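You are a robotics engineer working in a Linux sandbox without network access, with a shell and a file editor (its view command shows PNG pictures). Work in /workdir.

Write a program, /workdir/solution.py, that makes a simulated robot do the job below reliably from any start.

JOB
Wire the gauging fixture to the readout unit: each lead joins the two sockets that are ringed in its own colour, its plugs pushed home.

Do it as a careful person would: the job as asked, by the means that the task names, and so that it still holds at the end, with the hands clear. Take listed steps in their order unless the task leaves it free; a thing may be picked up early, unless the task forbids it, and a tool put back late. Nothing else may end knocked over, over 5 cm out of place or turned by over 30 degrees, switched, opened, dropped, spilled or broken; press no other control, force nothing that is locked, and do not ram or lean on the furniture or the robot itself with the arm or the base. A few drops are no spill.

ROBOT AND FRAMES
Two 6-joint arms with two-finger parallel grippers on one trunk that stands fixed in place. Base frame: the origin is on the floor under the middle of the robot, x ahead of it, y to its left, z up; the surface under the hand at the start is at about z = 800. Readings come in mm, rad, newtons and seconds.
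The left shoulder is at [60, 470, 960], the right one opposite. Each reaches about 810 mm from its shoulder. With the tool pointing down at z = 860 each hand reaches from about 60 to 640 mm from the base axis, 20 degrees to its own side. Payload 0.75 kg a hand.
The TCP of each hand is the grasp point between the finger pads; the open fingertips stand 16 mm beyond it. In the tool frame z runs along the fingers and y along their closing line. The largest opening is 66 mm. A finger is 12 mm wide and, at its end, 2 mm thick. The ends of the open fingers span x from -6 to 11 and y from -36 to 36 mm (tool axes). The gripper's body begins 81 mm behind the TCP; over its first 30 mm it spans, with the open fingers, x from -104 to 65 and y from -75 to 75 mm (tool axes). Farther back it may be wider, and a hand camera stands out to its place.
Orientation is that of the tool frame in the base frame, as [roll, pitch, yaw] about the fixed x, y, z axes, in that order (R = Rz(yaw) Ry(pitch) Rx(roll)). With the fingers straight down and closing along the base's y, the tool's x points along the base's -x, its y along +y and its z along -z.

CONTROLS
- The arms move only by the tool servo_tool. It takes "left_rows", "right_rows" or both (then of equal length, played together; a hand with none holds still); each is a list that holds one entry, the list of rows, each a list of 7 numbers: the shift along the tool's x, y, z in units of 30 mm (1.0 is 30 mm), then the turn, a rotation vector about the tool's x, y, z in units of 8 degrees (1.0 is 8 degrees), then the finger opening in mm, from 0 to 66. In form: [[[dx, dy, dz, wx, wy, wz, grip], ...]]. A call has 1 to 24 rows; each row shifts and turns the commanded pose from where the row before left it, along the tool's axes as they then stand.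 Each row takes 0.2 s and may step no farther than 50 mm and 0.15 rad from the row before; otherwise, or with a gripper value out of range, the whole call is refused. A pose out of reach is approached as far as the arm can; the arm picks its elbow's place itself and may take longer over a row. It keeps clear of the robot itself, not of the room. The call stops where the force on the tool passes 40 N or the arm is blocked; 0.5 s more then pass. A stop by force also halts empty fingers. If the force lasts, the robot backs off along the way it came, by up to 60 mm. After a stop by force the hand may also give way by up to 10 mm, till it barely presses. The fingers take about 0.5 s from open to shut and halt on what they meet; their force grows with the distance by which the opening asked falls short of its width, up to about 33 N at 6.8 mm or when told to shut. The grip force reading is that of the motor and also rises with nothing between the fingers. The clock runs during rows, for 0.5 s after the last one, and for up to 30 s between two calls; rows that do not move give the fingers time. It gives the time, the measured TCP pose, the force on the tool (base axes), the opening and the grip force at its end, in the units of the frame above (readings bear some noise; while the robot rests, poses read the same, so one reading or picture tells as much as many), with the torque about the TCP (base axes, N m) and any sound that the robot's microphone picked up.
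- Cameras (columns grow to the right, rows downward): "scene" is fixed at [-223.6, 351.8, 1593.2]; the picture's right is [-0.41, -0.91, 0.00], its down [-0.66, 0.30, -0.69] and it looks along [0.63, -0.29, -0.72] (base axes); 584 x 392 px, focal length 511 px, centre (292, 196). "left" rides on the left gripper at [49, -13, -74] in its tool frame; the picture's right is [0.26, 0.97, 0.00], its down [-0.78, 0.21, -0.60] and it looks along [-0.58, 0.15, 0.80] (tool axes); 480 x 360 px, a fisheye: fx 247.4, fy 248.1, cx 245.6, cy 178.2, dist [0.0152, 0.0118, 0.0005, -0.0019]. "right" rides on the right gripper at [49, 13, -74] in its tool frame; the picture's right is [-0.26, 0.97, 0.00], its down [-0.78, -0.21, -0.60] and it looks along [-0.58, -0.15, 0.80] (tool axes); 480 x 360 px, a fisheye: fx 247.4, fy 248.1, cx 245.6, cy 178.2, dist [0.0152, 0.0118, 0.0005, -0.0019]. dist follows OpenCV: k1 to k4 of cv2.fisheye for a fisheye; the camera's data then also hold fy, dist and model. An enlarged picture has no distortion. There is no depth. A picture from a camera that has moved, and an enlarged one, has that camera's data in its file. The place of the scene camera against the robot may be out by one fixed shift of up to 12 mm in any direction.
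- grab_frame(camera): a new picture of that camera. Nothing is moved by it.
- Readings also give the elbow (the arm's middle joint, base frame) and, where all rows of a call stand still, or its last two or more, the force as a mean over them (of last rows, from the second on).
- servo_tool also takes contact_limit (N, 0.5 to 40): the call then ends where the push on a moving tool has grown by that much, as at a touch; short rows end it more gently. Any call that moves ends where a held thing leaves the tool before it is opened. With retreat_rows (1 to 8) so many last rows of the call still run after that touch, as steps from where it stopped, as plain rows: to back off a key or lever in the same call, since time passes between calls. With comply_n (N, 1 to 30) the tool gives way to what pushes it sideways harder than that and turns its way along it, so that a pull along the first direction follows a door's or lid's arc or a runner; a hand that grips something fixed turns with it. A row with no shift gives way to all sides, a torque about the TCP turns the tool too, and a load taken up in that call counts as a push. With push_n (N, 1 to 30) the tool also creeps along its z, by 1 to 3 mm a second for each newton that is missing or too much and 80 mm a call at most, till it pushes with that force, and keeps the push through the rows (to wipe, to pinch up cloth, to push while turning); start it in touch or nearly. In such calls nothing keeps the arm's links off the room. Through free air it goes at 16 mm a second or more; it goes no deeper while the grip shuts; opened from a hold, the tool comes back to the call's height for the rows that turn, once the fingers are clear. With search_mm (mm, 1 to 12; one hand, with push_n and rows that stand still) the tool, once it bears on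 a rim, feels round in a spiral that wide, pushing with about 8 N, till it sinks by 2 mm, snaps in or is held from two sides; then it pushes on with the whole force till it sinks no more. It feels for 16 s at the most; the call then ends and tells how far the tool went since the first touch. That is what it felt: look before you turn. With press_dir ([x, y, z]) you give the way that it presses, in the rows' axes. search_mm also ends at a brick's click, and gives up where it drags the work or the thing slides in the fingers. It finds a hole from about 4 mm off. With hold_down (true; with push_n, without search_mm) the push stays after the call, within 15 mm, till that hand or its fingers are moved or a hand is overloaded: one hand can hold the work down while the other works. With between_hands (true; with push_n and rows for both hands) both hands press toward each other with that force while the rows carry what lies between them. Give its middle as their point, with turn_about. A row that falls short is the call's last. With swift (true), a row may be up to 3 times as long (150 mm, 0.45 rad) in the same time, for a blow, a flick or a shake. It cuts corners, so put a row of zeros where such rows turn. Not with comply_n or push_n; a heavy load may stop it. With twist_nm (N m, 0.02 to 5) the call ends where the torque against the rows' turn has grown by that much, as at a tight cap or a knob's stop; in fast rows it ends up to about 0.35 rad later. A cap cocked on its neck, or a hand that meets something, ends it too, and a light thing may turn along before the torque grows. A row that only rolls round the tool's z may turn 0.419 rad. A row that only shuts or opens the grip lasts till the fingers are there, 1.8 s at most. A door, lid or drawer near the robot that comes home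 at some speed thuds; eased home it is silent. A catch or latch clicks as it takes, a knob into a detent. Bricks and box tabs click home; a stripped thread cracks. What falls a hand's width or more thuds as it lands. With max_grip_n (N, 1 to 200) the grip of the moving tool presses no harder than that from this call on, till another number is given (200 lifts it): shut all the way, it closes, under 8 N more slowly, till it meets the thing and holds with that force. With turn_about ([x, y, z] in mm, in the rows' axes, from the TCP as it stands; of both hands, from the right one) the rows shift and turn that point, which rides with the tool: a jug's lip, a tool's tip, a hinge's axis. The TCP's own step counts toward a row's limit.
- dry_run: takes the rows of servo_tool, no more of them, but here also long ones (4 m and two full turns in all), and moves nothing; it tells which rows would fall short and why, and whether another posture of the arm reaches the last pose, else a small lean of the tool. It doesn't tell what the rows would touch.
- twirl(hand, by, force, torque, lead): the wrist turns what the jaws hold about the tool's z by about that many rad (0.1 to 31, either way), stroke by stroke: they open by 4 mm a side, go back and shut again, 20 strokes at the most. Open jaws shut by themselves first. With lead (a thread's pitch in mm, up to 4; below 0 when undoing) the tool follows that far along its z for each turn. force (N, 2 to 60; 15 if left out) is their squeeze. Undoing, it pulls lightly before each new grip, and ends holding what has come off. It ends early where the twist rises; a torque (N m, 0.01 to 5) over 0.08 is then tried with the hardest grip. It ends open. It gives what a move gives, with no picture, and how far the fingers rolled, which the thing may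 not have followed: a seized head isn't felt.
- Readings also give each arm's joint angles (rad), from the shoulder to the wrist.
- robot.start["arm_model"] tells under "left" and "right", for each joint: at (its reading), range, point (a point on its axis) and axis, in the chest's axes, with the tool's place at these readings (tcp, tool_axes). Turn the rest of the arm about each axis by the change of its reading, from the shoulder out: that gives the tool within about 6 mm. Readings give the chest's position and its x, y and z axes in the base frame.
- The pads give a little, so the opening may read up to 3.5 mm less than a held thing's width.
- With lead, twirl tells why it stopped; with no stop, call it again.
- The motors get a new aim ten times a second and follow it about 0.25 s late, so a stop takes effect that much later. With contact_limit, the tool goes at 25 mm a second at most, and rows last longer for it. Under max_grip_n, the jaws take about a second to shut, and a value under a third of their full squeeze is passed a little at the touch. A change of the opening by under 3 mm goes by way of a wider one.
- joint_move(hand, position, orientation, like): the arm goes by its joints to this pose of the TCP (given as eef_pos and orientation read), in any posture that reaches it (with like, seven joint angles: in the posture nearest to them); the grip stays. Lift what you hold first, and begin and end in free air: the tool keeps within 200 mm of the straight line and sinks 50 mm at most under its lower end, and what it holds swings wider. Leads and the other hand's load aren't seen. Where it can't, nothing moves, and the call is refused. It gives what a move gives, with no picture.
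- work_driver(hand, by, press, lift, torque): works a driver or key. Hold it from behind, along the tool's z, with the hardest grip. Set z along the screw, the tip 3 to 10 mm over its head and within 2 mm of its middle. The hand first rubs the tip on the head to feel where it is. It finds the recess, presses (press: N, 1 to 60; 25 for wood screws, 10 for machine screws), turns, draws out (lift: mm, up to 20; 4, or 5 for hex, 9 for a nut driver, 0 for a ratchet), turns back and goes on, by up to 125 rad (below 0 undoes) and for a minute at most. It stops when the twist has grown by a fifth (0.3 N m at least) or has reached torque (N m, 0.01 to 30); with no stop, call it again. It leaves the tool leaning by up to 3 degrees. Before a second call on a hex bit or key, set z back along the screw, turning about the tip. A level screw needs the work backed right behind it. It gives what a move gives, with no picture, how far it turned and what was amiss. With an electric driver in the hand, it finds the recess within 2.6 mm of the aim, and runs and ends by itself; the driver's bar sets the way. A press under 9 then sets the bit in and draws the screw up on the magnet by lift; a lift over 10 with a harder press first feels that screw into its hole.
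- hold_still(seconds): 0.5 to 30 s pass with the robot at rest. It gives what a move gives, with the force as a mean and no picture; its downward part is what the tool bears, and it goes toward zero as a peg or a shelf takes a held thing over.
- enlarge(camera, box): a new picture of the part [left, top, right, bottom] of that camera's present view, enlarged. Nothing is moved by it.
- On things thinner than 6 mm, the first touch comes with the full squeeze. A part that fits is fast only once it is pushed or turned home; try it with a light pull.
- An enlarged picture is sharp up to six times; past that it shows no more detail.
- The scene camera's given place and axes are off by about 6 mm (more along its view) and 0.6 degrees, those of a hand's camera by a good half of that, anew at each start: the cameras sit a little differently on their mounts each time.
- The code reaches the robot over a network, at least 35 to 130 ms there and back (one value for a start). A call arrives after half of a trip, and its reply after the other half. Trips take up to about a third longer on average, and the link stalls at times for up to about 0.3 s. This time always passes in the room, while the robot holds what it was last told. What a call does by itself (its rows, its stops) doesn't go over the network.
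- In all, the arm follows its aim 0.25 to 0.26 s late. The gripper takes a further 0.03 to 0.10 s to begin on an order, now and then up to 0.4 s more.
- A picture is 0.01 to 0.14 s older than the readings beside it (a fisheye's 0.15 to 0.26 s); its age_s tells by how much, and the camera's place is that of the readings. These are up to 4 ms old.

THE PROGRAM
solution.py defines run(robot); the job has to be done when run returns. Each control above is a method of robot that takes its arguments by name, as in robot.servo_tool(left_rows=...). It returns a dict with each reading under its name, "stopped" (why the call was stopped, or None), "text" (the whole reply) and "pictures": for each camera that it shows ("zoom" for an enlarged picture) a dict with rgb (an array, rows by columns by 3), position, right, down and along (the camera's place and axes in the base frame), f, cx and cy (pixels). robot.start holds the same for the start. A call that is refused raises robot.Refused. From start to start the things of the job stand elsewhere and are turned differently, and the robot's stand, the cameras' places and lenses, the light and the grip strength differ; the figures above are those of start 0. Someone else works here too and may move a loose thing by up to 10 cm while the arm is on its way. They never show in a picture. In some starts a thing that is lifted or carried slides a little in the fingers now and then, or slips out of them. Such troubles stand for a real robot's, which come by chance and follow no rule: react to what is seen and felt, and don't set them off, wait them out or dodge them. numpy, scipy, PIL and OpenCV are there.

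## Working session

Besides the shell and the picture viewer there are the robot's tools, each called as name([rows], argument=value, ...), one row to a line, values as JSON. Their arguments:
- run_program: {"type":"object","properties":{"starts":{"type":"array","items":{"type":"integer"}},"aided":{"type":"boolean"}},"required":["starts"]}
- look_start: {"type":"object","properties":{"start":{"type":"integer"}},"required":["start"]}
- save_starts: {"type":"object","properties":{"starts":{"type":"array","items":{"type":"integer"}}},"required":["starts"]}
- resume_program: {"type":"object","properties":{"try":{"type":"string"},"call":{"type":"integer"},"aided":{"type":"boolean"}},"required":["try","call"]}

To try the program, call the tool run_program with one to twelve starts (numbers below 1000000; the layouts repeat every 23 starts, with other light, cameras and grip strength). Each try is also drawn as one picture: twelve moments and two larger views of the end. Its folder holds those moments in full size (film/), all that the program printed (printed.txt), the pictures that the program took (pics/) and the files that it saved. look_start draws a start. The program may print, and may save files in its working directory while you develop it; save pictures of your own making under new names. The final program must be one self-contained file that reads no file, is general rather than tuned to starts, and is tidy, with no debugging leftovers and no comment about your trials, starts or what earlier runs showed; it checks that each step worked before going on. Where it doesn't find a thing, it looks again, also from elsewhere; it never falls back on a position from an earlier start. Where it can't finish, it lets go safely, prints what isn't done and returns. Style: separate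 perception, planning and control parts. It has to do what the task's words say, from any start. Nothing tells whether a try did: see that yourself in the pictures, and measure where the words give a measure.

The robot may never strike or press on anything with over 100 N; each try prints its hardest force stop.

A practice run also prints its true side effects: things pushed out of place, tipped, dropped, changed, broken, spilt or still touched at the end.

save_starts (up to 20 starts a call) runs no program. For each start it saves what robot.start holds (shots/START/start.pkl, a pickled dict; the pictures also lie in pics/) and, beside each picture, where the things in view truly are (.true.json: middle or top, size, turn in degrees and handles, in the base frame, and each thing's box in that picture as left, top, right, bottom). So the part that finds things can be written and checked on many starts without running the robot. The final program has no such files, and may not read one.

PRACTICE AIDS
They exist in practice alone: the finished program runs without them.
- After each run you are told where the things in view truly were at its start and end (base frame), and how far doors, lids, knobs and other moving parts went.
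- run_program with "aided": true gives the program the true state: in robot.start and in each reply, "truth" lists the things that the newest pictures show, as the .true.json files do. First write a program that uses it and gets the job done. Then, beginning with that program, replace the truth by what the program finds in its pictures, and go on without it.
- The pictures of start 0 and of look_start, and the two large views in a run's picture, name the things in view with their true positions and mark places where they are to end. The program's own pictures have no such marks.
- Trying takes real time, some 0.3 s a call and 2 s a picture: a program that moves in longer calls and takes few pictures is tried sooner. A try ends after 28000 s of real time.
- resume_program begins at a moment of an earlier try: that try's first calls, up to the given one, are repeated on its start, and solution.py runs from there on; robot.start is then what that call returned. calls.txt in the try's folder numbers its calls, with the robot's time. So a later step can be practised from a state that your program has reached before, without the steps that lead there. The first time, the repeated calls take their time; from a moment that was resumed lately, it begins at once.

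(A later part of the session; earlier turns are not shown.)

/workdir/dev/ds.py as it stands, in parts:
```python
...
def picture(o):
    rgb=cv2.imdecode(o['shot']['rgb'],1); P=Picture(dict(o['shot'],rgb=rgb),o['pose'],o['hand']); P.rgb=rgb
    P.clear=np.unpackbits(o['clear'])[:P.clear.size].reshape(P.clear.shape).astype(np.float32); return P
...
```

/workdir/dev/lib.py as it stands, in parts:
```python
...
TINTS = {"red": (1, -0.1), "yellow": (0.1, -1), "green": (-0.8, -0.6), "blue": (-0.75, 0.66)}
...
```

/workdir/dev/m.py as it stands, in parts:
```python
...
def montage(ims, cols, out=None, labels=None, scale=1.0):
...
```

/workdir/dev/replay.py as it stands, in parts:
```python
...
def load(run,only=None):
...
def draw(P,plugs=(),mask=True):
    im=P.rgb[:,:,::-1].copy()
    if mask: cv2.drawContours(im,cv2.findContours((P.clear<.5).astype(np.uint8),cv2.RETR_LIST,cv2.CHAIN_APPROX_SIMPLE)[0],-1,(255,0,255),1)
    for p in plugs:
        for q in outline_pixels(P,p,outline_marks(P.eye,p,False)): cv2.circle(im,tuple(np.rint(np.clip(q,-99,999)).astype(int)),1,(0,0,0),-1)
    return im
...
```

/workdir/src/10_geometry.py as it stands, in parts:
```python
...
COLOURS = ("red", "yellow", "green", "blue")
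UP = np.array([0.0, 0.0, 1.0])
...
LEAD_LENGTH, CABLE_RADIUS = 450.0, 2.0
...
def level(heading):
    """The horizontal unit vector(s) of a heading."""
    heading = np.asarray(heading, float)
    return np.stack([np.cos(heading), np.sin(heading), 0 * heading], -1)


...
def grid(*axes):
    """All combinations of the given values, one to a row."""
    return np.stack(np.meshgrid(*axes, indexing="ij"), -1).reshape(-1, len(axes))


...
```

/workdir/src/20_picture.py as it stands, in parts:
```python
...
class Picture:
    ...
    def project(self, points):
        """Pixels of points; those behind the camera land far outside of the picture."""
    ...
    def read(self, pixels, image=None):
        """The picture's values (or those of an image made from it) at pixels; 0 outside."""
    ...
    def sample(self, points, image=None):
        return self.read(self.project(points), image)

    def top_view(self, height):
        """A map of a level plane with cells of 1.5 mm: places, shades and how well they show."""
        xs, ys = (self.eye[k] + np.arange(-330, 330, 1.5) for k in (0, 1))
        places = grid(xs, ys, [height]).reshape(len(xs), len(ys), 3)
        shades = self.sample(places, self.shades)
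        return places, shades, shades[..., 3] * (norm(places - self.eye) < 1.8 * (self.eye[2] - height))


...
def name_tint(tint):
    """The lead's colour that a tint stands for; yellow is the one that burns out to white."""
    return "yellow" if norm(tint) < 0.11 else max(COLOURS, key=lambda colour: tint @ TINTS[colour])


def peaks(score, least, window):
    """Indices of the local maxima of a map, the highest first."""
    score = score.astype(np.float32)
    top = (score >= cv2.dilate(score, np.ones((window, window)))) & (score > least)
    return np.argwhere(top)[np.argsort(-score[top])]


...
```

```bash
cd /workdir; cat src/40_planning.py src/50_control.py
```

```text
# ======================================================================================
# Planning
# ======================================================================================

OWN_HAND = {"fixture": "left", "readout": "right"}
HOVER, SEATED, STEEP = 45.0, 3.0, np.radians(88)
MAX_OPENING, RELEASE = 66.0, 22.0
INSPECTION_VIEWS = {"readout": ((0, 72), (25, 55), (-25, 55)), "fixture": ((0, 35), (-30, 35), (30, 35))}


def between(start, goal, step, turn_step):
    """Evenly spaced poses on the straight way to a goal, which is the last of them."""
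    shift, turn = goal[:3, 3] - start[:3, 3], rotvec(goal[:3, :3] @ start[:3, :3].T)
    count = max(1, int(np.ceil(max(norm(shift) / step, norm(turn) / turn_step))))
    return [frame(rot(turn * share) @ start[:3, :3], start[:3, 3] + shift * share)
            for share in np.arange(1, count + 1) / count]


def subdivide(chain, start, goal, step, turn_step):
    """Joint angles on the way to a goal, such that the tool's steps stay within the limits."""
    count = 1
    while True:
        path = np.linspace(start, goal, count + 1)
        poses = [chain.pose(q) for q in path]
        steps = [inverse(a) @ b for a, b in zip(poses, poses[1:])]
        excess = max(max(norm(s[:3, 3]) / step, norm(rotvec(s[:3, :3])) / turn_step) for s in steps)
        if excess <= 1:
            return path[1:]
        count = int(np.ceil(count * excess))


def distance_to(points, boxes):
    """The least distance of points from boxes, below zero inside of one."""
    least = np.inf
    for local, low, high in boxes:
        outside = np.abs(apply(local, points) - (low + high) / 2) - (high - low) / 2
        least = min(least, (norm(np.maximum(outside, 0)) + np.minimum(outside.max(1), 0)).min())
    return least


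def hand_axes(axis, up, lean):
    """The tool's axes for holding a plug from the side `up`, leaning back over its cable."""
    up = unit(up - (up @ axis) * axis)
    x, z = axis * np.cos(lean) + up * np.sin(lean), axis * np.sin(lean) - up * np.cos(lean)
    return np.array([x, np.cross(z, x), z]).T


def grasp_pose(plug, lean, roll, opening, table_z):
    """The tool's pose with the fingertips beside the plug's barrel, just over the table."""
    axis = unit(plug.axis * [1, 1, 0])
    axes = hand_axes(axis, rot(axis * roll) @ UP, lean)
    tips = np.concatenate([finger_corners(opening, side)[0] for side in (-1, 1)]) @ axes.T
    up = rot(axis * roll) @ UP
    position = plug.at(GRIP_AT) - tips.mean(0) - 3.0 * up
    return frame(axes, position + up * max(table_z + 1.0 - (position + tips)[:, 2].min(), 0) / up[2])


def plugging_pose(held, inward, socket, up, gap):
    """The tool's pose that has the held plug's face `gap` before the socket, the hand toward `up`."""
    axes = hand_axes(inward, up, 0) @ hand_axes(held.axis, -UP, 0).T
    return frame(axes, socket - gap * inward - axes @ held.face)


def stand_off(held):
    """The gap before a socket at which the camera sees its ring well."""
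    return max(30.0, 46 + (CAMERA_PLACE - held.face) @ held.axis)


def viewing_pose(target, heading, elevation, distance, roll):
    """The tool's pose that has the camera look at a target from that side, past the fingertips."""
    back = level(heading) * np.cos(elevation) + UP * np.sin(elevation)
    top = rot(back * roll) @ np.cross(back, level(heading + np.pi / 2))
    axes = hand_axes(top, back, VIEW_ANGLE)
    return frame(axes, target + distance * back - axes @ CAMERA_PLACE)


@dataclass
class Grasp:
    hand: str
    pose: np.ndarray
    opening: float

    @property
    def hover(self):
        """The pose from which the camera sees the whole plug, beyond the fingertips."""
        return self.pose @ frame(np.eye(3), [-13, 0, -58])


class Planner:
    """Chooses postures and routes that are in easy reach and keep the hand clear of things."""

    LOW = np.array([-0.6, -1.2, 0.5, -2.8, 0.3, -2.85])
    HIGH = np.array([1.9, 1.1, 2.8, 2.8, 1.95, 2.85])
    PARKED = np.array([-0.1, -0.3, 1.8, 0.0, 1.6, 0.0])

    def __init__(self, calibration):
        self.calibration = calibration
        self.plugged = set()

    def boxes(self):
        """The obstacles: for each the transform into its frame and its two corners."""
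        for kind in self.calibration.first_seen:
            device = self.calibration.device(kind)
            local = inverse(frame(rot(UP * device.yaw), device.middle))
            for low, high in DEVICE_BOXES[kind]:
                yield local, np.array(low), np.array(high)
            for colour in device.colours:
                if (kind, colour) in self.plugged:
                    ends = apply(local, [device.socket(colour), device.socket(colour) - 55 * device.inward])
                    yield local, ends.min(0) - PLUG_RADIUS, ends.max(0) + PLUG_RADIUS

    def arches(self):
        """Boxes like the obstacles', round the space that the cables of seated plugs arch through."""
        for kind, colour in self.plugged:
            readout = self.calibration.device("readout")
            foot = readout.socket(colour) - 90 * readout.inward + 25 * UP
            if kind == "readout":
                yield np.eye(4), foot - [30, 45, 200], foot + [50, 45, 0]
            else:
                line = np.linspace(self.calibration.device(kind).socket(colour) + 70 * UP, foot, 5)
                for ends in zip(line, line[1:]):
                    yield np.eye(4), np.min(ends, 0) - [30, 0, 200], np.max(ends, 0) + [20, 0, 0]

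    def clearance(self, poses, opening, cables=False):
        """The least distance between the hand and the obstacles, with or without the cables."""
        points = np.concatenate([apply(pose, hand_points(opening)) for pose in poses])
        return distance_to(points, [*self.boxes(), *(self.arches() if cables else ())])

    def room(self, poses, opening):
        """The least distance between the hand and anything that it should not brush in passing."""
        return min(self.clearance(poses, opening, cables=True), self.height(poses, opening))

    def height(self, poses, opening):
        """The least height of the hand over the table."""
        return min(apply(pose, hand_points(opening))[:, 2].min() for pose in poses) - self.calibration.table_z

    def posture(self, hand, pose):
        """The joint angles for a pose, or None where they leave the comfortable range."""
        joints = self.calibration.posture(hand, pose)
        return joints if joints is not None and np.all((joints > self.LOW) & (joints < self.HIGH)) else None

    def route(self, hand, start, goal, opening, margin):
        """Joint angles that lead up as far as needed, across and down to the goal's angles."""
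        calibration = self.calibration
        ends = [calibration.tool_pose(hand, q) for q in (start, goal)]
        for height in min(end[2, 3] for end in ends) + np.arange(0, 260, 20):
            tops = [shifted(end, UP * max(height - end[2, 3], 0)) for end in ends]
            rise, fall = (calibration.path_through(hand, q, between(end, top, 30, 1))
                          for q, end, top in zip((start, goal), ends, tops))
            count = int(max(norm(tops[1] - tops[0])[:3].max() / 30, np.abs(fall[-1] - rise[-1]).max() / 0.12)) + 1
            across = np.linspace(rise[-1], fall[-1], count + 1)
            poses = [calibration.tool_pose(hand, q) for q in across]
            if self.room(poses, opening) >= margin:
                break
        return [q for q in [*rise[:-1], *across, *fall[-2::-1], goal]]

    def calibration_views(self, hand, start, device, count):
        """Postures that show the device's rings with the wrist turned in many ways."""
        elevations = (35, 50) if device.kind == "readout" else (50, 70, 85)
        headings = np.arange(140, 221, 20) if device.kind == "readout" else np.arange(0, 360, 30)
        views = []
        for heading, elevation, roll in np.radians(grid(headings, elevations, np.arange(0, 360, 30))):
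            pose = viewing_pose(device.middle, heading + device.yaw, elevation, 210, roll)
            if abs(pose[:3, 1] @ device.row) > 0.6 and self.height([pose], 66) > 60:
                joints = self.posture(hand, pose)
                if joints is not None and self.clearance([pose], 66) > 45:
                    views.append(joints)
        chosen = [start]
        while views and len(chosen) <= count:
            spread = norm((np.array(views)[:, None] - chosen) * [2, 2, 2, 1, 2, 0.7]).min(1)
            chosen.append(views.pop(spread.argmax()))
        tour = [chosen.pop(0)]
        while chosen:
            tour.append(chosen.pop(np.abs(np.array(chosen) - tour[-1]).max(1).argmin()))
        return tour[1:]

    def view(self, hand, target, headings, elevation, distance):
        """The first posture that looks at a target from one of the headings with room to spare."""
        for lift, heading, roll in itertools.product((0, 25, 50, 75, 100), headings, (0, np.pi)):
            pose = viewing_pose(target, heading, elevation, distance + lift, roll)
            if self.room([pose], MAX_OPENING) > 15:
                joints = self.posture(hand, pose)
                if joints is not None:
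                    return joints
        return None

    def grasps(self, hand, plug, usual, best_lean=28):
        """The ways to pick up a lying plug, the most suitable first."""
        ways = grid([30, 22, 14, 6, 38], [0, 6, -6, 12, -12, 18, -18], sorted({usual, min(usual, 18.0)}))
        costs = np.abs(ways[:, 0] - best_lean) / 10 + (ways[:, 1] / 8) ** 2 + (usual - ways[:, 2]) / 4
        for lean, roll, opening in ways[np.argsort(costs, kind="stable")]:
            pose = grasp_pose(plug, np.radians(lean), np.radians(roll), opening, self.calibration.table_z)
            grasp = Grasp(hand, pose, opening)
            poses = [pose, grasp.hover, shifted(pose, HOVER * UP)]
            if self.clearance(poses, opening) > 3 and all(self.posture(hand, p) is not None for p in poses):
                yield grasp

    def plugging_side(self, hand, held, kind):
        """The best side of the socket for the hand to be on, or None if none will do."""
        device = self.calibration.device(kind)
        if kind == "readout":
            turns = np.radians([0, 15, -15, 30, -30])
            sides = [rot(device.inward * turn) @ UP for turn in turns]
        else:
            turns = np.radians(np.arange(0, 180, 12))
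            sides = level(device.yaw + np.sign(self.calibration.chains[hand].shoulder[1]) * (np.pi / 2 + turns))
            turns = turns - np.radians(24)
        best, least = None, np.inf
        for turn, side in zip(turns, sides):
            poses = [plugging_pose(held, device.inward, device.socket(held.colour), side, gap)
                     for gap in (0, stand_off(held))]
            clearance = min(self.clearance(poses[:1], RELEASE), self.height(poses[:1], RELEASE))
            postures = [self.posture(hand, pose) for pose in poses] if clearance > 3 else [None]
            if all(joints is not None for joints in postures):
                wrist = postures[0][3:5]
                cost = abs(turn) + 4 * max(0.6 - wrist[1], 0) + max(abs(wrist[0]) - 1.6, 0) + max(8 - clearance, 0) / 8
                if cost < least:
                    best, least = side, cost
        return best

    def grasp_for(self, plug, kind, others, usual):
        """A grasp from which the plug can go straight into the device; failing that, any grasp."""
        fallback, opening = None, self.opening_for(plug, others, usual)
        for hand in sorted(HANDS, key=lambda hand: hand != OWN_HAND[kind]):
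            for grasp in itertools.islice(self.grasps(hand, plug, opening), 5):
                if self.plugging_side(hand, plug.moved(inverse(grasp.pose)), kind) is not None:
                    return grasp
                fallback = fallback or grasp
        return fallback

    def socketed_grasp(self, plug, kind):
        """A grasp on a plug that stands in a socket, and the plug in the tool frame."""
        model = Plug(plug.colour, np.array([0, 0, TABLE_Z + PLUG_RADIUS]), level(0))
        for lean, hand in itertools.product((30, 14), sorted(HANDS, key=lambda hand: hand != OWN_HAND[kind])):
            held = model.moved(inverse(grasp_pose(model, np.radians(lean), 0, RELEASE, TABLE_Z)))
            side = self.plugging_side(hand, held, kind)
            if side is not None:
                return Grasp(hand, plugging_pose(held, plug.axis, plug.face, side, 0), RELEASE), held
        return None, None

    def haul(self, place, way, other_end):
        """A grasp on a cable, and the postures that hoist its loose end and lay it in the open.

        The hand moves toward the lead's other end as it rises, so that it never pulls on that.
        """
        span = (other_end - place) * [1, 1, 0]
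        rise = min(230.0, 0.75 * norm(span))
        top = place + span - unit(span) * np.sqrt(span @ span - rise ** 2)
        lane, inward = self.home_of_plugs("readout")[0], self.calibration.device("readout").inward
        stops = [top + rise * UP, top + 0.4 * rise * unit(span) + 20 * UP]
        shifts = [stop + inward * ((lane - stop) @ inward) - place for stop in stops]
        for hand, axis in itertools.product(HANDS, sorted((way, -way), key=lambda axis: axis @ span)):
            grasp = next(self.grasps(hand, Plug("", place - GRIP_AT * axis, axis), 21.0, best_lean=6), None)
            poses = [shifted(grasp.pose, shift) for shift in shifts] if grasp else []
            postures = [self.posture(hand, pose) for pose in poses]
            if poses and all(joints is not None for joints in postures) and self.clearance(poses, RELEASE) > 5:
                return grasp, postures
        return None

    def home_of_plugs(self, kind):
        """Where, and pointing which way, a plug lies handy for the device."""
        device = self.calibration.device(kind)
        outward = device.row * (1 if kind == "fixture" else -1)
        place = device.middle + 100 * outward - (120 if kind == "fixture" else 85) * level(device.yaw)
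        return np.r_[place[:2], self.calibration.table_z + PLUG_RADIUS], outward

    def search_views(self, kind):
        """Hands and postures that look down all along the bench, at the likeliest places first."""
        home, outward = self.home_of_plugs(kind)
        heading = np.arctan2(-outward[1], -outward[0])
        steps = grid([0], np.arange(-540, 200, 90)).tolist() + grid([120], np.arange(-470, 200, 130)).tolist()
        steps.sort(key=lambda step: abs(step[1] + 10) + 2 * step[0])
        for hand in sorted(HANDS, key=lambda hand: hand != OWN_HAND[kind]):
            for ahead, along in list(steps):
                place = home + [ahead, 0, 0] + along * outward
                joints = self.view(hand, place, [heading, np.pi], STEEP, 170)
                if joints is not None:
                    steps.remove([ahead, along])
                    yield hand, joints

    def is_loose(self, plug, eye):
        """Tells a plug on the bench from one in a socket and from the look of a device."""
        middle = plug.at(GRIP_AT)
        for kind, colour in self.plugged:
            device = self.calibration.device(kind)
            socketed = device.socket(colour) + GRIP_AT * device.inward
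            if colour == plug.colour and norm(np.cross(socketed - eye, unit(middle - eye))) < 20:
                return False
        return distance_to(np.linspace(middle, eye, 40), self.boxes()) > 0

    def opening_for(self, plug, others, usual):
        """An opening that lets the fingers pass between a plug and its neighbours."""
        own = plug.at(np.arange(-30, 0, 4))
        gaps = [norm(own[:, None] - other.at(np.arange(-30, 4, 4))).min() for other in others]
        return float(np.clip(round(min([gap for gap in gaps if gap > 8], default=99) - 2), 16, usual))

    def resting_poses(self, held, kind, others):
        """Poses of the tool that lay a held plug down at a free place."""
        home, outward = self.home_of_plugs(kind)
        for along, ahead in grid([0, -50, 50, *range(-100, -400, -50)], [0, 25, -25]):
            face = home + along * outward + [ahead, 0, 2]
            pose = plugging_pose(held, outward, face, UP, 0)
            pose = shifted(pose, UP * max(2 - self.height([pose], RELEASE), 0))
            if all(norm(other.face - face) > 30 for other in others) and self.clearance([pose], RELEASE) > 4:
                yield pose


# ======================================================================================
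# Control
# ======================================================================================

class Setback(Exception):
    """A step did not work."""


class Arm:
    """Moves one soft arm accurately and takes pictures with its camera.

    A joint comes to rest short of its command: it sags under weight and sticks by friction.
    Each command therefore leads by the expected lag, and by the spring of any force to exert.
    """

    ROW_SHIFT, ROW_TURN, ROW_COUNT = 30.0, np.radians(8), 24
    STIFFNESS = np.array([105, 215, 200, 48, 80, 10]) * 1e3
    FRICTION = np.array([3.5, 4.5, 7.5, 2.5, 1.5, 4.0]) * 1e-3
    FRICTION_PER_SAG = np.array([0, 0.46, 0, 0, 0, 0])
    ELBOW_WEIGHT, WRIST_WEIGHT, HAND_WEIGHT = 6.0, 2.8, 3.3
    FINE_JOINTS = ([3, 4], [2, 3, 4], [0, 3, 4], [0, 2, 3, 4], [0, 1, 2, 3, 4, 5])

    def __init__(self, rig, hand):
        self.rig, self.hand, self.chain = rig, hand, rig.calibration.chains[hand]
        self.opening = self.width
        self.bias, self.spring = np.zeros(6), np.zeros(6)
        self.command, self.command_known = self.joints + self.lag(self.joints, 0), False

    @property
    def width(self):
        return self.rig.reply[self.hand + "_width"]

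    @property
    def joints(self):
        rough = np.array(self.rig.reply[self.hand + "_joint angles"])[Chain.JOINTS]
        return self.chain.solve(read_pose(self.rig.reply, self.hand), rough)[0]

    @property
    def pose(self):
        return self.rig.calibration.tool_pose(self.hand, self.joints)

    def lag(self, joints, ways):
        """How far the command must lead joints that arrive going these ways (-1, 0 or 1)."""
        pose, axes, points = self.chain.links(joints)
        weights = ((self.ELBOW_WEIGHT, points[2], 2), (self.WRIST_WEIGHT, points[4], 3),
                   (self.HAND_WEIGHT, pose[:3, 3], 5))
        sag = sum(weight * np.cross(axes, place - points)[:, 2] * (np.arange(6) < bearers)
                  for weight, place, bearers in weights) / self.STIFFNESS
        return sag + self.bias + ways * (self.FRICTION + self.FRICTION_PER_SAG * np.abs(sag))

    def play(self, commands, step=45.0, rest=2, **options):
        """Commands a series of joint angles; tells why it was stopped, if it was."""
        path = [self.command]
        for command in commands:
            path += list(subdivide(self.chain, path[-1], command, step, 0.14))
        path += [path[-1]] * rest
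        poses = [self.chain.pose(q) for q in path]
        steps = [inverse(a) @ b for a, b in zip(poses, poses[1:])]
        rows = [[*(s[:3, 3] / self.ROW_SHIFT), *(rotvec(s[:3, :3]) / self.ROW_TURN), self.opening]
                for s in steps]
        for first in range(0, len(rows), self.ROW_COUNT):
            part = np.array(rows[first:first + self.ROW_COUNT])
            stopped = self.rig.call("servo_tool", **{self.hand + "_rows": [part.tolist()]}, **options)
            if stopped:
                self.command, self.command_known = self.joints + self.lag(self.joints, 0), False
                self.spring = np.zeros(6)
                return stopped
            self.command = path[first + len(part)]
        return None

    def follow(self, path, step=45.0, force=None, **options):
        """Follows a path of joint angles, freely or exerting a force on what the tool touches."""
        before = last = self.joints
        lead, ways, commands = self.command - self.spring - before, np.zeros(6), []
        self.spring = np.zeros(6)
        if force is not None:
            self.spring = self.chain.jacobian(path[-1])[1][:3].T @ force / self.STIFFNESS
        for joints in path:
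            moves = np.abs(joints - last) > 1e-3
            ways, last = np.where(moves, np.sign(joints - last), ways), np.where(moves, joints, last)
            commands.append(joints + np.where(ways, self.lag(joints, ways), lead) + self.spring)
        stopped = self.play(commands, step, **options)
        if not stopped and force is None:
            trust = np.clip(np.abs(path[-1] - before) / 0.01, 0, 1) * 0.5
            self.bias = np.clip(self.bias + trust * (path[-1] - self.joints), -0.04, 0.04)
        return stopped

    def through(self, poses, step=25.0, **options):
        return self.follow(self.rig.calibration.path_through(self.hand, self.joints, poses), step, **options)

    def glide(self, goal, step=25.0, **options):
        """Goes along a straight line."""
        return self.through(between(self.pose, goal, 20.0, 0.1), step, **options)

    def anchor(self):
        """Makes the robot's command the same as the one reckoned with here, in free air."""
        if not self.command_known:
            pose = self.chain.pose(self.command)
            self.command_known = not self.rig.call(
                "joint_move", hand=self.hand, position=pose[:3, 3].tolist(),
                orientation=Rotation.from_matrix(pose[:3, :3]).as_euler("xyz").tolist(),
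                like=np.insert(self.command, 2, 0).tolist())

    def travel(self, goal, opening=None, step=45.0, margin=25.0):
        """Goes round the obstacles to the given joint angles."""
        if goal is None:
            raise Setback("a place is out of reach")
        self.opening = self.opening if opening is None else opening
        room = max(self.opening, round(self.width))
        stopped = self.follow(self.rig.planner.route(self.hand, self.joints, goal, room, margin), step)
        if stopped:
            raise Setback(f"a move was stopped: {stopped}")
        self.anchor()

    def settle(self, goal, point, weights, tolerance=1.0, tries=4, force=None):
        """Brings a point of the tool to its goal, with the joints that stick least.

        `weights` is a matrix that scales the point's error by how much each direction matters.
        """
        for attempt in range(tries + 1):
            pose, jacobian = self.pose, self.chain.jacobian(self.joints)[1]
            error = np.r_[weights @ (apply(goal, point) - apply(pose, point)),
                          20 * rotvec(goal[:3, :3] @ pose[:3, :3].T)]
            if norm(error) <= tolerance or attempt == tries:
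                return norm(error)
            lever = np.cross(jacobian[3:].T, pose[:3, :3] @ point).T
            slopes = np.vstack([weights @ (jacobian[:3] + lever), 20 * jacobian[3:]])
            for free in self.FINE_JOINTS:
                change = np.zeros(6)
                change[free] = np.linalg.lstsq(slopes[:, free], error, rcond=None)[0]
                if norm(slopes @ change - error) < 0.7 * tolerance:
                    break
            if self.follow([self.joints + change], force=force, rest=1):
                return np.inf

    def grip(self, opening):
        self.opening = float(opening)
        return self.play([], rest=3)

    def look(self, at=None, radius=None):
        """The camera's whole view, or an enlarged one of the surroundings of a point."""
        calibration = self.rig.calibration
        if at is None:
            reply = self.rig.robot.grab_frame(camera=self.hand)
        else:
            lens = Picture(self.rig.robot.start["pictures"][self.hand],
                           calibration.camera_pose(self.hand, self.joints))
            reply = self.rig.robot.enlarge(camera=self.hand, box=lens.box_around(at, radius))
        shot = next(iter(reply["pictures"].values()))
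        tool = stated_pose(shot) @ inverse(calibration.stated_mounts[self.hand])
        joints = self.chain.solve(tool, self.joints)[0]
        picture = Picture(shot, calibration.camera_pose(self.hand, joints), self.hand, joints)
        picture.hide_fingers(calibration.tool_pose(self.hand, joints), self.width)
        return picture

    def close_on(self, grasp):
        """Brings the open fingers to a grasp and shuts them on the plug there."""
        self.opening = grasp.opening
        stopped = self.glide(grasp.pose, rest=1)
        if stopped or self.settle(grasp.pose, FINGERTIP, np.diag([0.4, 0.4, 1]), tries=2) > 3:
            raise Setback("the fingers did not get beside the plug")
        self.grip(0)
        if not self.holds_plug:
            raise Setback(f"the fingers closed to {self.width:.1f} mm, which is not a plug")

    def take(self, grasp, plug):
        """Goes down from over a plug, grips and lifts it; gives the plug in the tool frame."""
        self.opening = grasp.opening
        if self.glide(shifted(grasp.pose, 12 * UP), rest=1):
            raise Setback("something is in the way of the fingers")
        self.close_on(grasp)
        held = plug.moved(inverse(self.pose))
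        if self.glide(shifted(self.pose, HOVER * UP - 25 * plug.axis), rest=0) or not self.holds_plug:
            raise Setback("the plug slipped out as it was lifted")
        return held

    def pinch(self, grasp):
        """Sets the fingertips on the table at both sides of a cable and shuts them."""
        self.travel(self.rig.planner.posture(self.hand, shifted(grasp.pose, HOVER * UP)), grasp.opening)
        if self.glide(grasp.pose, rest=1) or self.glide(shifted(grasp.pose, -UP), force=-1.5 * UP, rest=1):
            raise Setback("something is in the way of the fingers")
        self.grip(0)
        if not 0.5 < self.width < 4 * CABLE_RADIUS:
            raise Setback(f"the fingers closed to {self.width:.1f} mm, which is not a cable")

    @property
    def holds_plug(self):
        return self.opening == 0 and 9.5 < self.width < 2 * PLUG_RADIUS + 0.3

    def let_go(self, back=40.0):
        """Opens the fingers and draws them back along their length."""
        if self.opening < RELEASE and self.width < RELEASE - 3:
            self.grip(RELEASE)
        way = unit(UP * 0.3 - self.pose[:3, 2])
        self.glide(shifted(self.pose, back * way), rest=0)


class Insertion:
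    """Brings a held plug's pin into a socket by touch, and pushes the plug home."""

    FEEL_FORCE, PUSH_FORCES, PULL_FORCE = 7.0, (11.0, 15.0, 19.0, 23.0), 2.0

    def __init__(self, arm, held, socket, inward, side):
        self.arm, self.held, self.socket, self.inward, self.side = arm, held, socket, inward, side

    def pose(self, gap):
        return plugging_pose(self.held, self.inward, self.socket, self.side, gap)

    @property
    def gap(self):
        return (self.socket - apply(self.arm.pose, self.held.face)) @ self.inward

    def enter(self):
        """Sets the pin on the socket and feels round in small circles till it sinks in."""
        arm, pin, force = self.arm, self.held.at(PIN_LENGTH), self.FEEL_FORCE * self.inward
        sideways = np.eye(3) - np.outer(self.inward, self.inward)
        if arm.glide(self.pose(PIN_LENGTH + 3.5)):
            return False
        arm.settle(self.pose(PIN_LENGTH + 2.5), pin, 0.3 * np.eye(3) + 0.7 * sideways, tries=2)
        touching, aim = self.pose(PIN_LENGTH), np.zeros(3)
        stopped = arm.glide(touching, 4, force=force, rest=1)
        for radius in (0, 2.0, 3.2):
            if stopped or self.gap < PIN_LENGTH - 1.6:
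                break
            aim += 0.5 * sideways @ (apply(touching, pin) - apply(arm.pose, pin))
            turns = np.arange(9 if radius else 0) * np.pi / 4
            circle = [aim + radius * rot(turn * self.inward) @ self.side for turn in turns]
            stopped = arm.through([shifted(touching, shift) for shift in circle + [aim]], force=force, rest=1)
        return not stopped and self.gap < PIN_LENGTH - 1.0

    def push(self):
        """Pushes ever harder till the plug snaps home; tells whether it did."""
        arm = self.arm
        for force in self.PUSH_FORCES:
            if arm.rig.heard("snap"):
                break
            goal = shifted(arm.pose, self.inward * max(self.gap, 0))
            if arm.glide(goal, 4, force=force * self.inward, rest=1) or self.gap > PIN_LENGTH - 2:
                break
        return arm.rig.heard("snap")

    def withstands_pull(self):
        before = self.gap
        self.arm.glide(self.arm.pose, force=-self.PULL_FORCE * self.inward, rest=1)
        return self.gap < before + 2.5 and not self.arm.rig.heard("pop")

    def withdraw(self):
        self.arm.glide(shifted(self.arm.pose, -12 * self.inward), 6, force=np.zeros(3), rest=0)


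class Rig:
    """The robot with its latest readings, its calibration, its planner and its arms."""

    def __init__(self, robot):
        self.robot, self.reply, self.sounds = robot, robot.start, ""
        self.calibration = Calibration(robot.start)
        self.planner = Planner(self.calibration)
        self.arms = {hand: Arm(self, hand) for hand in HANDS}

    def call(self, control, **arguments):
        """Uses one of the robot's controls; tells why it was stopped or refused, if it was."""
        try:
            self.reply = getattr(self.robot, control)(**arguments)
        except self.robot.Refused as refusal:
            return f"refused ({refusal})"
        self.sounds += str(self.reply.get("heard", ""))
        return self.reply["stopped"]

    def heard(self, sound):
        return sound in self.sounds

    def park(self, hand):
        arm = self.arms[hand]
        if np.abs(arm.joints - Planner.PARKED).max() > 0.15:
            arm.travel(Planner.PARKED, margin=60)

    def arm(self, hand):
        """One arm, with the other out of its way."""
        self.park(HANDS[1 - HANDS.index(hand)])
        return self.arms[hand]
```

```bash
cd /workdir; cat src/60_job.py
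```

```text
# ======================================================================================
# The job
# ======================================================================================

class Job:
    """Surveys the bench, connects the eight plugs and inspects them."""

    def __init__(self, robot):
        self.rig = Rig(robot)
        self.calibration, self.planner = self.rig.calibration, self.rig.planner
        self.plugged = self.planner.plugged
        self.lying, self.searched, self.unseated = [], [], {}

    # ------------------------------------------------------------ finding things

    def survey(self, kind):
        """Finds a device and calibrates its hand on it."""
        hand = OWN_HAND[kind]
        arm, side = self.rig.arm(hand), np.sign(self.calibration.chains[hand].shoulder[1])
        for x, y in itertools.product((460, 530, 390), (140, 20, 270, -110)):
            target = np.array([x, side * y, TABLE_Z + SOCKET_HEIGHT[kind]])
            joints = self.planner.view(hand, target, [np.pi], np.radians(50), 260)
            if joints is None:
                continue
            arm.travel(joints, MAX_OPENING, margin=70)
            pictures = [arm.look()]
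            device = find_device(pictures[0], kind, self.calibration.table_z)
            if device is None:
                continue
            self.calibration.add_device(device)
            for joints in self.planner.calibration_views(hand, arm.joints, device, 7):
                arm.travel(joints, margin=45)
                pictures.append(arm.look())
            if self.calibration.learn(pictures, kind, arm.width) >= 5:
                return
        raise Setback(f"the {kind} was not found")

    def note_plugs(self, picture):
        """Remembers the loose plugs that a picture shows, and gives them."""
        found = [plug for plug in find_lying_plugs(picture, self.calibration.table_z)
                 if self.planner.is_loose(plug, picture.eye)]
        self.lying = found + [old for old in self.lying if not any(
            new.colour == old.colour and norm(new.face - old.face) < 40 for new in found)]
        return found

    def forget(self, plug):
        self.lying = [other for other in self.lying if other is not plug]

    def remembered(self, kind, colour):
        """The likeliest remembered plug for a socket: the nearer end, while both are loose."""
        home = self.planner.home_of_plugs(kind)[0]
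        plugs = [plug for plug in self.lying if plug.colour == colour]
        if len(plugs) < 2 and all(colour != plugged for _, plugged in self.plugged):
            plugs = [plug for plug in plugs if norm(plug.face - home) < 0.6 * LEAD_LENGTH]
        return min(plugs, key=lambda plug: norm(plug.face - home), default=None)

    def search(self, kind, colour):
        """Gives plugs that may be the one for a socket, looking over the bench as needed."""
        views, hints, self.searched = self.planner.search_views(kind), 6, []
        while hints:
            plug = self.remembered(kind, colour)
            if plug is not None:
                hints -= 1
                yield plug
                self.forget(plug)
                continue
            hand, joints = next(views, (None, None))
            if hand is None:
                return
            arm = self.rig.arm(hand)
            arm.travel(joints, MAX_OPENING, margin=20)
            self.searched.append(arm.look())
            self.note_plugs(self.searched[-1])

    def close_in(self, plug, kind, usual):
        """Hovers over a plug till it is seen to lie still there; gives it and its grasp."""
        grasp = self.planner.grasp_for(plug, kind, self.lying, usual)
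        for _ in range(4):
            if grasp is None:
                return None
            arm = self.rig.arm(grasp.hand)
            arm.travel(self.planner.posture(grasp.hand, grasp.hover), grasp.opening)
            self.forget(plug)
            found = [new for new in self.note_plugs(arm.look(plug.at(GRIP_AT), 55)) if new.colour == plug.colour]
            found = found or [new for new in self.note_plugs(arm.look()) if new.colour == plug.colour]
            if not found:
                return None
            before, plug = plug, found[0]
            grasp = self.planner.grasp_for(plug, kind, self.lying, usual)
            if (grasp and grasp.hand == arm.hand and norm(plug.face - before.face) < 12
                    and angle_between(plug.axis, before.axis) < 0.2):
                return plug, grasp
        return None

    # ------------------------------------------------------------ connecting

    def pick(self, kind, colour, opening):
        """Finds and lifts the plug for a socket; gives the arm and the plug in its tool frame."""
        for plug in self.search(kind, colour):
            aim = self.close_in(plug, kind, opening)
            if aim is not None:
                plug, grasp = aim
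                arm = self.rig.arms[grasp.hand]
                held = arm.take(grasp, plug)
                self.forget(plug)
                return arm, held
        return None

    def pull_out(self, kind, colour):
        """Takes the plug that stands loose in a socket, if there is one; gives what `pick` does."""
        plug = self.unseated.pop((kind, colour), None)
        if plug is None:
            return None
        grasp, held = self.planner.socketed_grasp(plug, kind)
        if grasp is None:
            raise Setback("the loose plug is out of reach")
        arm = self.rig.arm(grasp.hand)
        arm.travel(self.planner.posture(arm.hand, grasp.pose @ frame(np.eye(3), -35 * UP)), grasp.opening)
        arm.close_on(grasp)
        arm.glide(shifted(arm.pose, -25 * plug.axis), 8)
        return arm, held

    def line_up(self, arm, held, kind):
        """Holds the plug before its socket and measures both there; gives the insertion."""
        device = self.calibration.device(kind)
        socket = device.socket(held.colour)
        for _ in range(3):
            side = self.planner.plugging_side(arm.hand, held, kind)
            if side is None:
                raise Setback("the plug cannot go in as it is held")
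            goal = plugging_pose(held, device.inward, socket, side, stand_off(held))
            if norm(apply(arm.pose, held.face) - socket) < stand_off(held) + 10:
                arm.glide(goal)
            else:
                arm.travel(self.planner.posture(arm.hand, goal), step=30)
            if not arm.holds_plug:
                raise Setback("the plug slipped out")
            picture = arm.look(apply(arm.pose, held.face), 45)
            before, held = held, find_held_plug(picture, self.calibration.tool_pose(arm.hand, picture.joints), held)
            if held.score < 0.45:
                raise Setback("the plug was not seen in the fingers")
            if angle_between(held.axis, before.axis) < 0.12:
                break
        ring = measure_ring(picture, device, socket, held.colour)
        if ring is not None and ring[1] < 0.5:
            socket = ring[0]
        return Insertion(arm, held, socket, device.inward, side)

    def plug_in(self, arm, held, kind):
        """Inserts the held plug and lets go of it once it is fast."""
        for shift in (0.0, 0.0, 2.5, -2.5):
            insertion = self.line_up(arm, held, kind)
            held = insertion.held
            insertion.socket = insertion.socket + shift * insertion.side
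            self.rig.sounds = ""
            if insertion.enter() and insertion.push() and insertion.withstands_pull():
                self.plugged.add((kind, held.colour))
                arm.let_go()
                return
            insertion.withdraw()
        raise Setback("the plug did not go home")

    def put_down(self, arm, held, kind):
        """Lays a held plug on the bench, handy for the device."""
        for pose in self.planner.resting_poses(held, kind, self.lying):
            joints = self.planner.posture(arm.hand, shifted(pose, HOVER * UP))
            if joints is not None and self.planner.posture(arm.hand, pose) is not None:
                arm.travel(joints, step=30)
                arm.glide(pose)
                self.lying.append(held.moved(arm.pose))
                return

    def other_end(self, kind, colour):
        """Where the lead's other plug is, or else where it is likely to be."""
        other = "fixture" if kind == "readout" else "readout"
        if (other, colour) in self.plugged:
            return self.calibration.device(other).socket(colour)
        plug = self.remembered(other, colour)
        return plug.face if plug else self.planner.home_of_plugs(other)[0]

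    def haul_in(self, kind, colour):
        """Fetches a plug that hangs over the bench's edge or lies out of reach, by its cable."""
        other_end = self.other_end(kind, colour)
        bits = [bit for picture in self.searched for bit in find_cable(picture, self.calibration.table_z, colour)
                if 100 < norm(bit[0] - other_end) < LEAD_LENGTH + 30]
        bits.sort(key=lambda bit: -norm(bit[0] - other_end))
        grasp, postures = next(filter(None, (self.planner.haul(*bit, other_end) for bit in bits[:40])), (None, None))
        if grasp is None:
            raise Setback(f"the {colour} cable was not seen within reach")
        arm = self.rig.arm(grasp.hand)
        arm.pinch(grasp)
        for joints in postures:
            arm.travel(joints, step=18, margin=5)
        arm.let_go()
        top = self.calibration.tool_pose(arm.hand, postures[0])[:3, 3]
        arm.travel(self.planner.view(arm.hand, np.r_[top[:2], TABLE_Z], np.radians([90, -90, 180]), STEEP, 170),
                   MAX_OPENING)
        self.note_plugs(arm.look())

    def connect(self, kind, colour):
        """Gets one plug into its socket, beginning anew after a setback."""
        hauls = 1
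        for opening in (21.0, 21.0, 17.0, 25.0, 17.0):
            held = None
            try:
                taken = self.pull_out(kind, colour) or self.pick(kind, colour, opening)
                if taken:
                    arm, held = taken
                    return self.plug_in(arm, held, kind)
                print(f"{colour} at the {kind}: no plug was seen that the fingers can reach")
                if not hauls:
                    return
                hauls -= 1
                self.haul_in(kind, colour)
            except Setback as setback:
                print(f"{colour} at the {kind}: {setback}")
                self.recover(held, kind)

    def recover(self, held, kind):
        """Frees the hands after a setback."""
        for arm in self.rig.arms.values():
            if held is not None and arm.holds_plug:
                self.attempt(self.put_down, arm, held, kind)
            if arm.opening == 0 or self.planner.height([arm.pose], RELEASE) < 20:
                arm.let_go()

    # ------------------------------------------------------------ inspecting

    def inspect(self, kind):
        """Looks at a device from up to three sides and notes the plugs that are out or loose."""
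        arm, device = self.rig.arm(OWN_HAND[kind]), self.calibration.device(kind)
        target, unsure = device.middle - 15 * device.inward, set(COLOURS)
        faults = {}
        for turn, elevation in np.radians(INSPECTION_VIEWS[kind]):
            joints = self.planner.view(arm.hand, target, [device.yaw + np.pi + turn], elevation, 190)
            if joints is None or not unsure:
                continue
            arm.travel(joints, MAX_OPENING, margin=50)
            picture = arm.look(target, 85)
            for colour in sorted(unsure):
                plug = find_socketed_plug(picture, device, colour)
                gap = (device.socket(colour) - plug.face) @ device.inward
                if plug.score > 0.4 and gap < SEATED:
                    unsure.remove(colour)
                elif plug.score > 0.4:
                    faults[colour] = Plug(colour, device.socket(colour) - gap * device.inward, device.inward)
                elif socket_is_empty(picture, device, colour):
                    faults.setdefault(colour, None)
        for colour in unsure & set(faults):
            self.plugged.discard((kind, colour))
            self.unseated[kind, colour] = faults[colour]

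    # ------------------------------------------------------------ the whole

    def open_sockets(self, kinds=("readout", "fixture")):
        """The sockets still to do; each hand works toward its own side, away from its plugs."""
        sockets = []
        for kind in kinds:
            colours = self.calibration.first_seen[kind].colours if kind in self.calibration.first_seen else COLOURS
            sockets += [(kind, colour) for colour in (colours[::-1] if kind == "readout" else colours)]
        return [socket for socket in sockets if socket not in self.plugged]

    def attempt(self, step, *arguments):
        """Takes a step that the job can go on without."""
        try:
            step(*arguments)
        except Setback as setback:
            print(f"{step.__name__.replace('_', ' ')}: {setback}")

    def wire(self):
        for arm in self.rig.arms.values():
            arm.anchor()
        for kind in OWN_HAND:
            self.survey(kind)
        for _ in range(3):
            for kind, colour in self.open_sockets():
                self.connect(kind, colour)
            for kind in OWN_HAND:
                self.attempt(self.inspect, kind)
            if not self.open_sockets():
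                return

    def run(self):
        self.attempt(self.wire)
        for hand in HANDS:
            self.attempt(self.rig.park, hand)
        left = [f"{colour} at the {kind}" for kind, colour in self.open_sockets()]
        print("Not done: " + ", ".join(left) if left else "All four leads are connected.")


def run(robot):
    Job(robot).run()
```

```bash
cd /workdir; cat dev/pl4.py; cat dev/ed.py; cat dev/sum.py; cat dev/rec.py; cat dev/mr.py; cat dev/replay.py; ls runs; ls dev/ds | head; ls dev/ds | wc -l
```

```text
import sys; sys.path.insert(0,'/workdir/dev')
from ds import *
from multiprocessing import Pool
cv2.setNumThreads(1)
DIRS={'red':0,'blue':135,'green':220,'yellow':280}
def colour_of(P,p):
    barrel = plug_samples(P, p.face, p.axis, [-13, -18, -23], [PLUG_RADIUS], np.arange(-60, 61, 20))
    band = plug_samples(P, p.face, p.axis, [-5.3], [PLUG_RADIUS], [-30, 0, 30])
    v=barrel.mean(0)[:2]-0.5*np.median(band,0)[:2]; a=np.degrees(np.arctan2(v[1],v[0]))
    return ('yellow' if norm(v)<.12 else min(DIRS,key=lambda c:abs((a-DIRS[c]+180)%360-180))),v
def work(o):
    P=picture(o); F=find_lying_plugs(P,o['z']); T=true_plugs(o,P); rows=[]
    pl=Planner(o['cal']); pl.plugged={('fixture' if p[2]>850 else 'readout',c) for c,p,_ in o['truth'] if p[2]>820}
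    for f in F:
        if not pl.is_loose(f,P.eye): continue
        m=[p for p in T if norm(f.at(-14.)-p.at(-14.))<10 and abs(f.axis@p.axis)>.8]
        f.colour,v=colour_of(P,f); best=None
        for turn in (0,.12,-.12):
            axis=rot(turn*UP)@f.axis; s=Plug(f.colour,f.at(GRIP_AT)-GRIP_AT*axis,axis); g=fit_plug(P,s,s,UP,[5,5,.4,.3,.02])
            if best is None or g.score>best.score: best=g
            if best.score>.8: break
        rows.append(dict(key=(o['run'].replace('_start','/'),o['n']),z='z' if P.dist is None else 'r',f=f,g=best,v=v,true=m[0] if m else None))
    return rows
if __name__=='__main__':
    with Pool(2) as pool: R=[r for x in pool.map(work,list(items()),4) for r in x]
    pickle.dump(R,open('/tmp/pl4.pkl','wb')); np.set_printoptions(precision=2)
    deg=lambda a,b:np.degrees(np.arccos(min(1,abs(a.axis@b.axis))))
    for c in COLOURS:
        t=[r for r in R if r['true'] and r['true'].colour==c and r['true'].visible]; b=[r for r in R if not r['true'] and r['f'].colour==c]
        v=np.array([r['v'] for r in t]); a=(np.degrees(np.arctan2(v[:,1],v[:,0]))-DIRS[c]+180)%360-180
        print(c,len(t),'wrong',sum(r['f'].colour!=c for r in t),'ang',np.percentile(a,[0,5,50,95,100]).round(),'norm',np.percentile(norm(v),[0,5,50]),'fit',np.percentile([r['g'].score for r in t],[0,3,10,25,50]),'deg',np.percentile([deg(r['g'],r['true']) for r in t],[50,90,100]).round(1),'| bad',len(b),np.percentile([r['g'].score for r in b],[50,90,97,100]))
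def sub(path,a,b):
    path='/workdir/src/'+path; s=open(path).read(); assert s.count(a)==1,(path,a,s.count(a)); open(path,'w').write(s.replace(a,b))
def span(path,a,b,new):
    path='/workdir/src/'+path; s=open(path).read(); i=s.index(a); j=s.index(b,i) if b else len(s); open(path,'w').write(s[:i]+new+s[j:])
import sys,glob,re,numpy as np
for d in sorted(glob.glob(f'/workdir/runs/{sys.argv[1]}*')):
    T=open(d+'/my.txt').read().splitlines(); g=lambda k:[l for l in T if k in l]
    f=lambda k,p:np.array([float(re.search(p,l).group(1)) for l in g(k) if re.search(p,l)] or [np.nan])
    gaps=f('socketed',r'gap (\S+)'); sc=f('socketed',r'score (\S+)'); ok=sc>.4
    print(d.split('/')[-1],'t',T[-1].split()[1],'fit',f(' fit ',r'-> (\S+)').max(),'held',f('find_held',r' s(\S+)>').min(),'d',max([np.abs(np.array(re.search(r' d\[(.*?)\]',l).group(1).split(),float)).max() for l in g('line_up -> ')] or [0]),
      'snapgap',*np.percentile(f('push -> True',r'(\S+?) ?\] '),[0,100]).round(1),'insp',*(np.percentile(gaps[ok],[0,100]) if ok.any() else []),'low',sc[~ok].tolist()[:6],'looks',len(g('note_plugs')))
    for l in T:
        if 'SETBACK' in l and 'no loose' not in l or '-> False' in l or ('   !' in l and not l.rstrip().endswith('servo_tool  snap')) or 'Error' in l: print('     ',l[:170])
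import pickle, cv2, numpy as np, time
class Rec:
    """records every reply (pictures as jpg-free png) for offline work"""
    def __init__(s,robot):
        s._r=robot; s.start=robot.start; s.Refused=robot.Refused; s._f=open('log.pkl','wb'); s._n=0
        s._dump('start',{},robot.start)
    def _dump(s,name,kw,r):
        d=dict(r)
        if d.get('pictures'):
            d['pictures']={c:{**p,'rgb':cv2.imencode('.png',np.ascontiguousarray(p['rgb']))[1]} for c,p in d['pictures'].items()}
        pickle.dump((s._n,name,kw,d),s._f); s._f.flush(); s._n+=1
    def note(s,tag,data):
        pickle.dump((s._n-1,'note',{'tag':tag},data),s._f); s._f.flush()
    def __getattr__(s,name):
        f=getattr(s._r,name)
        def g(**kw):
            r=f(**kw); s._dump(name,kw,r); return r
        return g
def read(path,decode=True):
    out=[]
    with open(path,'rb') as f:
        while True:
            try: e=pickle.load(f)
            except (EOFError,pickle.UnpicklingError): break
            if decode and e[1]!='note':
                for p in (e[3].get('pictures') or {}).values(): p['rgb']=cv2.imdecode(p['rgb'],1)
            out.append(e)
    return out
import sys; sys.path.insert(0,'/workdir/dev')
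from replay import *
ims=[];names=[]
for a in sys.argv[1:]:
    run,ns=a.split(':'); ns=list(map(int,ns.split(','))); L,cal,Ps=load(run,lambda n:n in ns)
    for n in ns: ims.append(draw(Ps[n])); names.append(run.split('start')[1]+':'+str(n))
montage(ims,min(len(ims),3 if len(ims)<7 else 4),'/workdir/view/a.png',names,1 if len(ims)<7 else .8)
import sys; sys.path.insert(0,'/workdir/dev')
from lib import *; from rec import read; from cal1 import pictures; from m import montage; import pickle,glob,time
np.set_printoptions(precision=1,suppress=True,linewidth=200)
def load(run,only=None):
    run=sorted(glob.glob(f'/workdir/runs/{run}*'))[0]
    L=read(run+'/log.pkl',decode=False); cal=Calibration(L[0][3]); c=pickle.load(open(run+'/cal.pkl','rb'))
    for k,v in c['first'].items(): cal.add_device(Device(*v))
    cal.values={k:np.r_[v,np.zeros(len(cal.spreads[k])-len(v))] for k,v in c["values"].items()}
    keep=[]
    for e in L:
        if e[1] in('grab_frame','enlarge'):
            if only is not None and not only(e[0]): continue
            for p in e[3]['pictures'].values(): p['rgb']=cv2.imdecode(p['rgb'],1)
        keep.append(e)
    for p in L[0][3]['pictures'].values(): p['rgb']=cv2.imdecode(p['rgb'],1)
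    return L,cal,{P.n:P for P in pictures(keep,cal)}
def draw(P,plugs=(),mask=True):
    im=P.rgb[:,:,::-1].copy()
    if mask: cv2.drawContours(im,cv2.findContours((P.clear<.5).astype(np.uint8),cv2.RETR_LIST,cv2.CHAIN_APPROX_SIMPLE)[0],-1,(255,0,255),1)
    for p in plugs:
        for q in outline_pixels(P,p,outline_marks(P.eye,p,False)): cv2.circle(im,tuple(np.rint(np.clip(q,-99,999)).astype(int)),1,(0,0,0),-1)
    return im
def show(v): return f"<{v.colour[0]} {v.face} h{np.degrees(np.arctan2(v.axis[1],v.axis[0])):.0f} p{np.degrees(np.arcsin(v.axis[2])):.0f} s{v.score:.2f}>"
if __name__=='__main__':
    ns=list(map(int,sys.argv[2:])); L,cal,Ps=load(sys.argv[1],lambda n:n in ns)
    montage([draw(Ps[n]) for n in ns],min(len(ns),3 if len(ns)<7 else 4),'/workdir/view/a.png',ns,1 if len(ns)<7 else .8)
002_start1
004_start0
005_start0
005_start23
006_start0
007_start0
008_start0
009_start0
010_start0
011_start0
012_start0
013_start0
014_start0
015_start15
015_start6
016_start4
017_start1
017_start10
017_start13
017_start14
017_start2
017_start20
017_start21
017_start3
017_start5
017_start7
017_start8
017_start9
014_start0.pkl
015_start15.pkl
015_start6.pkl
017_start1.pkl
017_start10.pkl
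017_start13.pkl
017_start14.pkl
017_start2.pkl
017_start20.pkl
017_start21.pkl
15
```

```bash
cd /workdir; cat > /tmp/fc.py <<'E'
import sys; sys.path.insert(0,'/workdir/dev')
from replay import *
def find_cable(picture, floor, colour):
    """Straight bits of a lead's cable that lie on the green mat: each one's place and direction."""
    places, shades, clear = picture.top_view(floor + CABLE_RADIUS)
    mat = np.percentile((shades[..., :2] @ TINTS["green"])[clear > 0.5], 70)
    tint = TINTS["red" if colour == "yellow" else colour]
    disc = cv2.getStructuringElement(cv2.MORPH_ELLIPSE, (7, 7))
    ridges = cv2.morphologyEx(np.float32(shades[..., :2] @ tint), cv2.MORPH_TOPHAT, disc)
    ways = level(np.radians(np.arange(0, 180, 7.5)))
    pattern = grid([-12, -6, 0, 6, 12], [-7, 0, 7]) @ np.stack([ways, np.cross(UP, ways)], 1)
    bits = []
    for place in places[tuple(peaks(cv2.GaussianBlur(ridges * clear, (0, 0), 1), 0.025, 3)[:600].T)]:
        samples = picture.sample(place + pattern, picture.shades).reshape(len(ways), 5, 3, 4)
        middle, sides = samples[:, :, 1], samples[:, :, ::2]
        contrast = ((middle[:, :, None] - sides)[..., :2] @ tint).min((1, 2))
        on_mat = (sides[..., :2] @ TINTS["green"]).min((1, 2)) > 0.55 * mat
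        contrast *= on_mat & (samples[..., 3].min((1, 2)) > 0.5)
        best = contrast.argmax()
        own, ground = middle[best].mean(0), sides[best].mean((0, 1))
        if contrast[best] > 0.04 and own[2] > ground[2] - 0.2 and name_tint(own[:2] - 0.3 * ground[:2]) == colour:
            bits.append((place, ways[best]))
    return bits
ims=[];names=[]
COL={'red':(0,0,255),'yellow':(0,160,160),'green':(0,80,0),'blue':(255,0,0)}
for run in sys.argv[1:]:
    L=read(sorted(glob.glob(f'/workdir/runs/{run}*'))[0]+'/log.pkl',decode=False)
    ns=[e[0] for e in L if e[1]=='grab_frame'][16:19:2]
    L,cal,Ps=load(run,lambda n:n in ns)
    for n in ns:
        P=Ps[n]; im=draw(P); t=time.time()
        for c in COLOURS:
            for p,w in find_cable(P,cal.table_z,c): cv2.circle(im,tuple(np.rint(P.project(p)).astype(int)),2,COL[c],-1)
        print(run,n,time.time()-t)
        ims.append(im); names.append(run[4:]+':'+str(n))
montage(ims,3,'/workdir/view/a.png',names,1)
E
OMP_NUM_THREADS=1 python /tmp/fc.py 016_start4 017_start3 017_start7 017_start8 017_start20 017_start5
```

```text
Traceback (most recent call last):
  File "/tmp/fc.py", line 27, in <module>
    L=read(sorted(glob.glob(f'/workdir/runs/{run}*'))[0]+'/log.pkl',decode=False)
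  File "/workdir/dev/rec.py", line 21, in read
    with open(path,'rb') as f:
         ~~~~^^^^^^^^^^^
FileNotFoundError: [Errno 2] No such file or directory: '/workdir/runs/016_start4/log.pkl'
```

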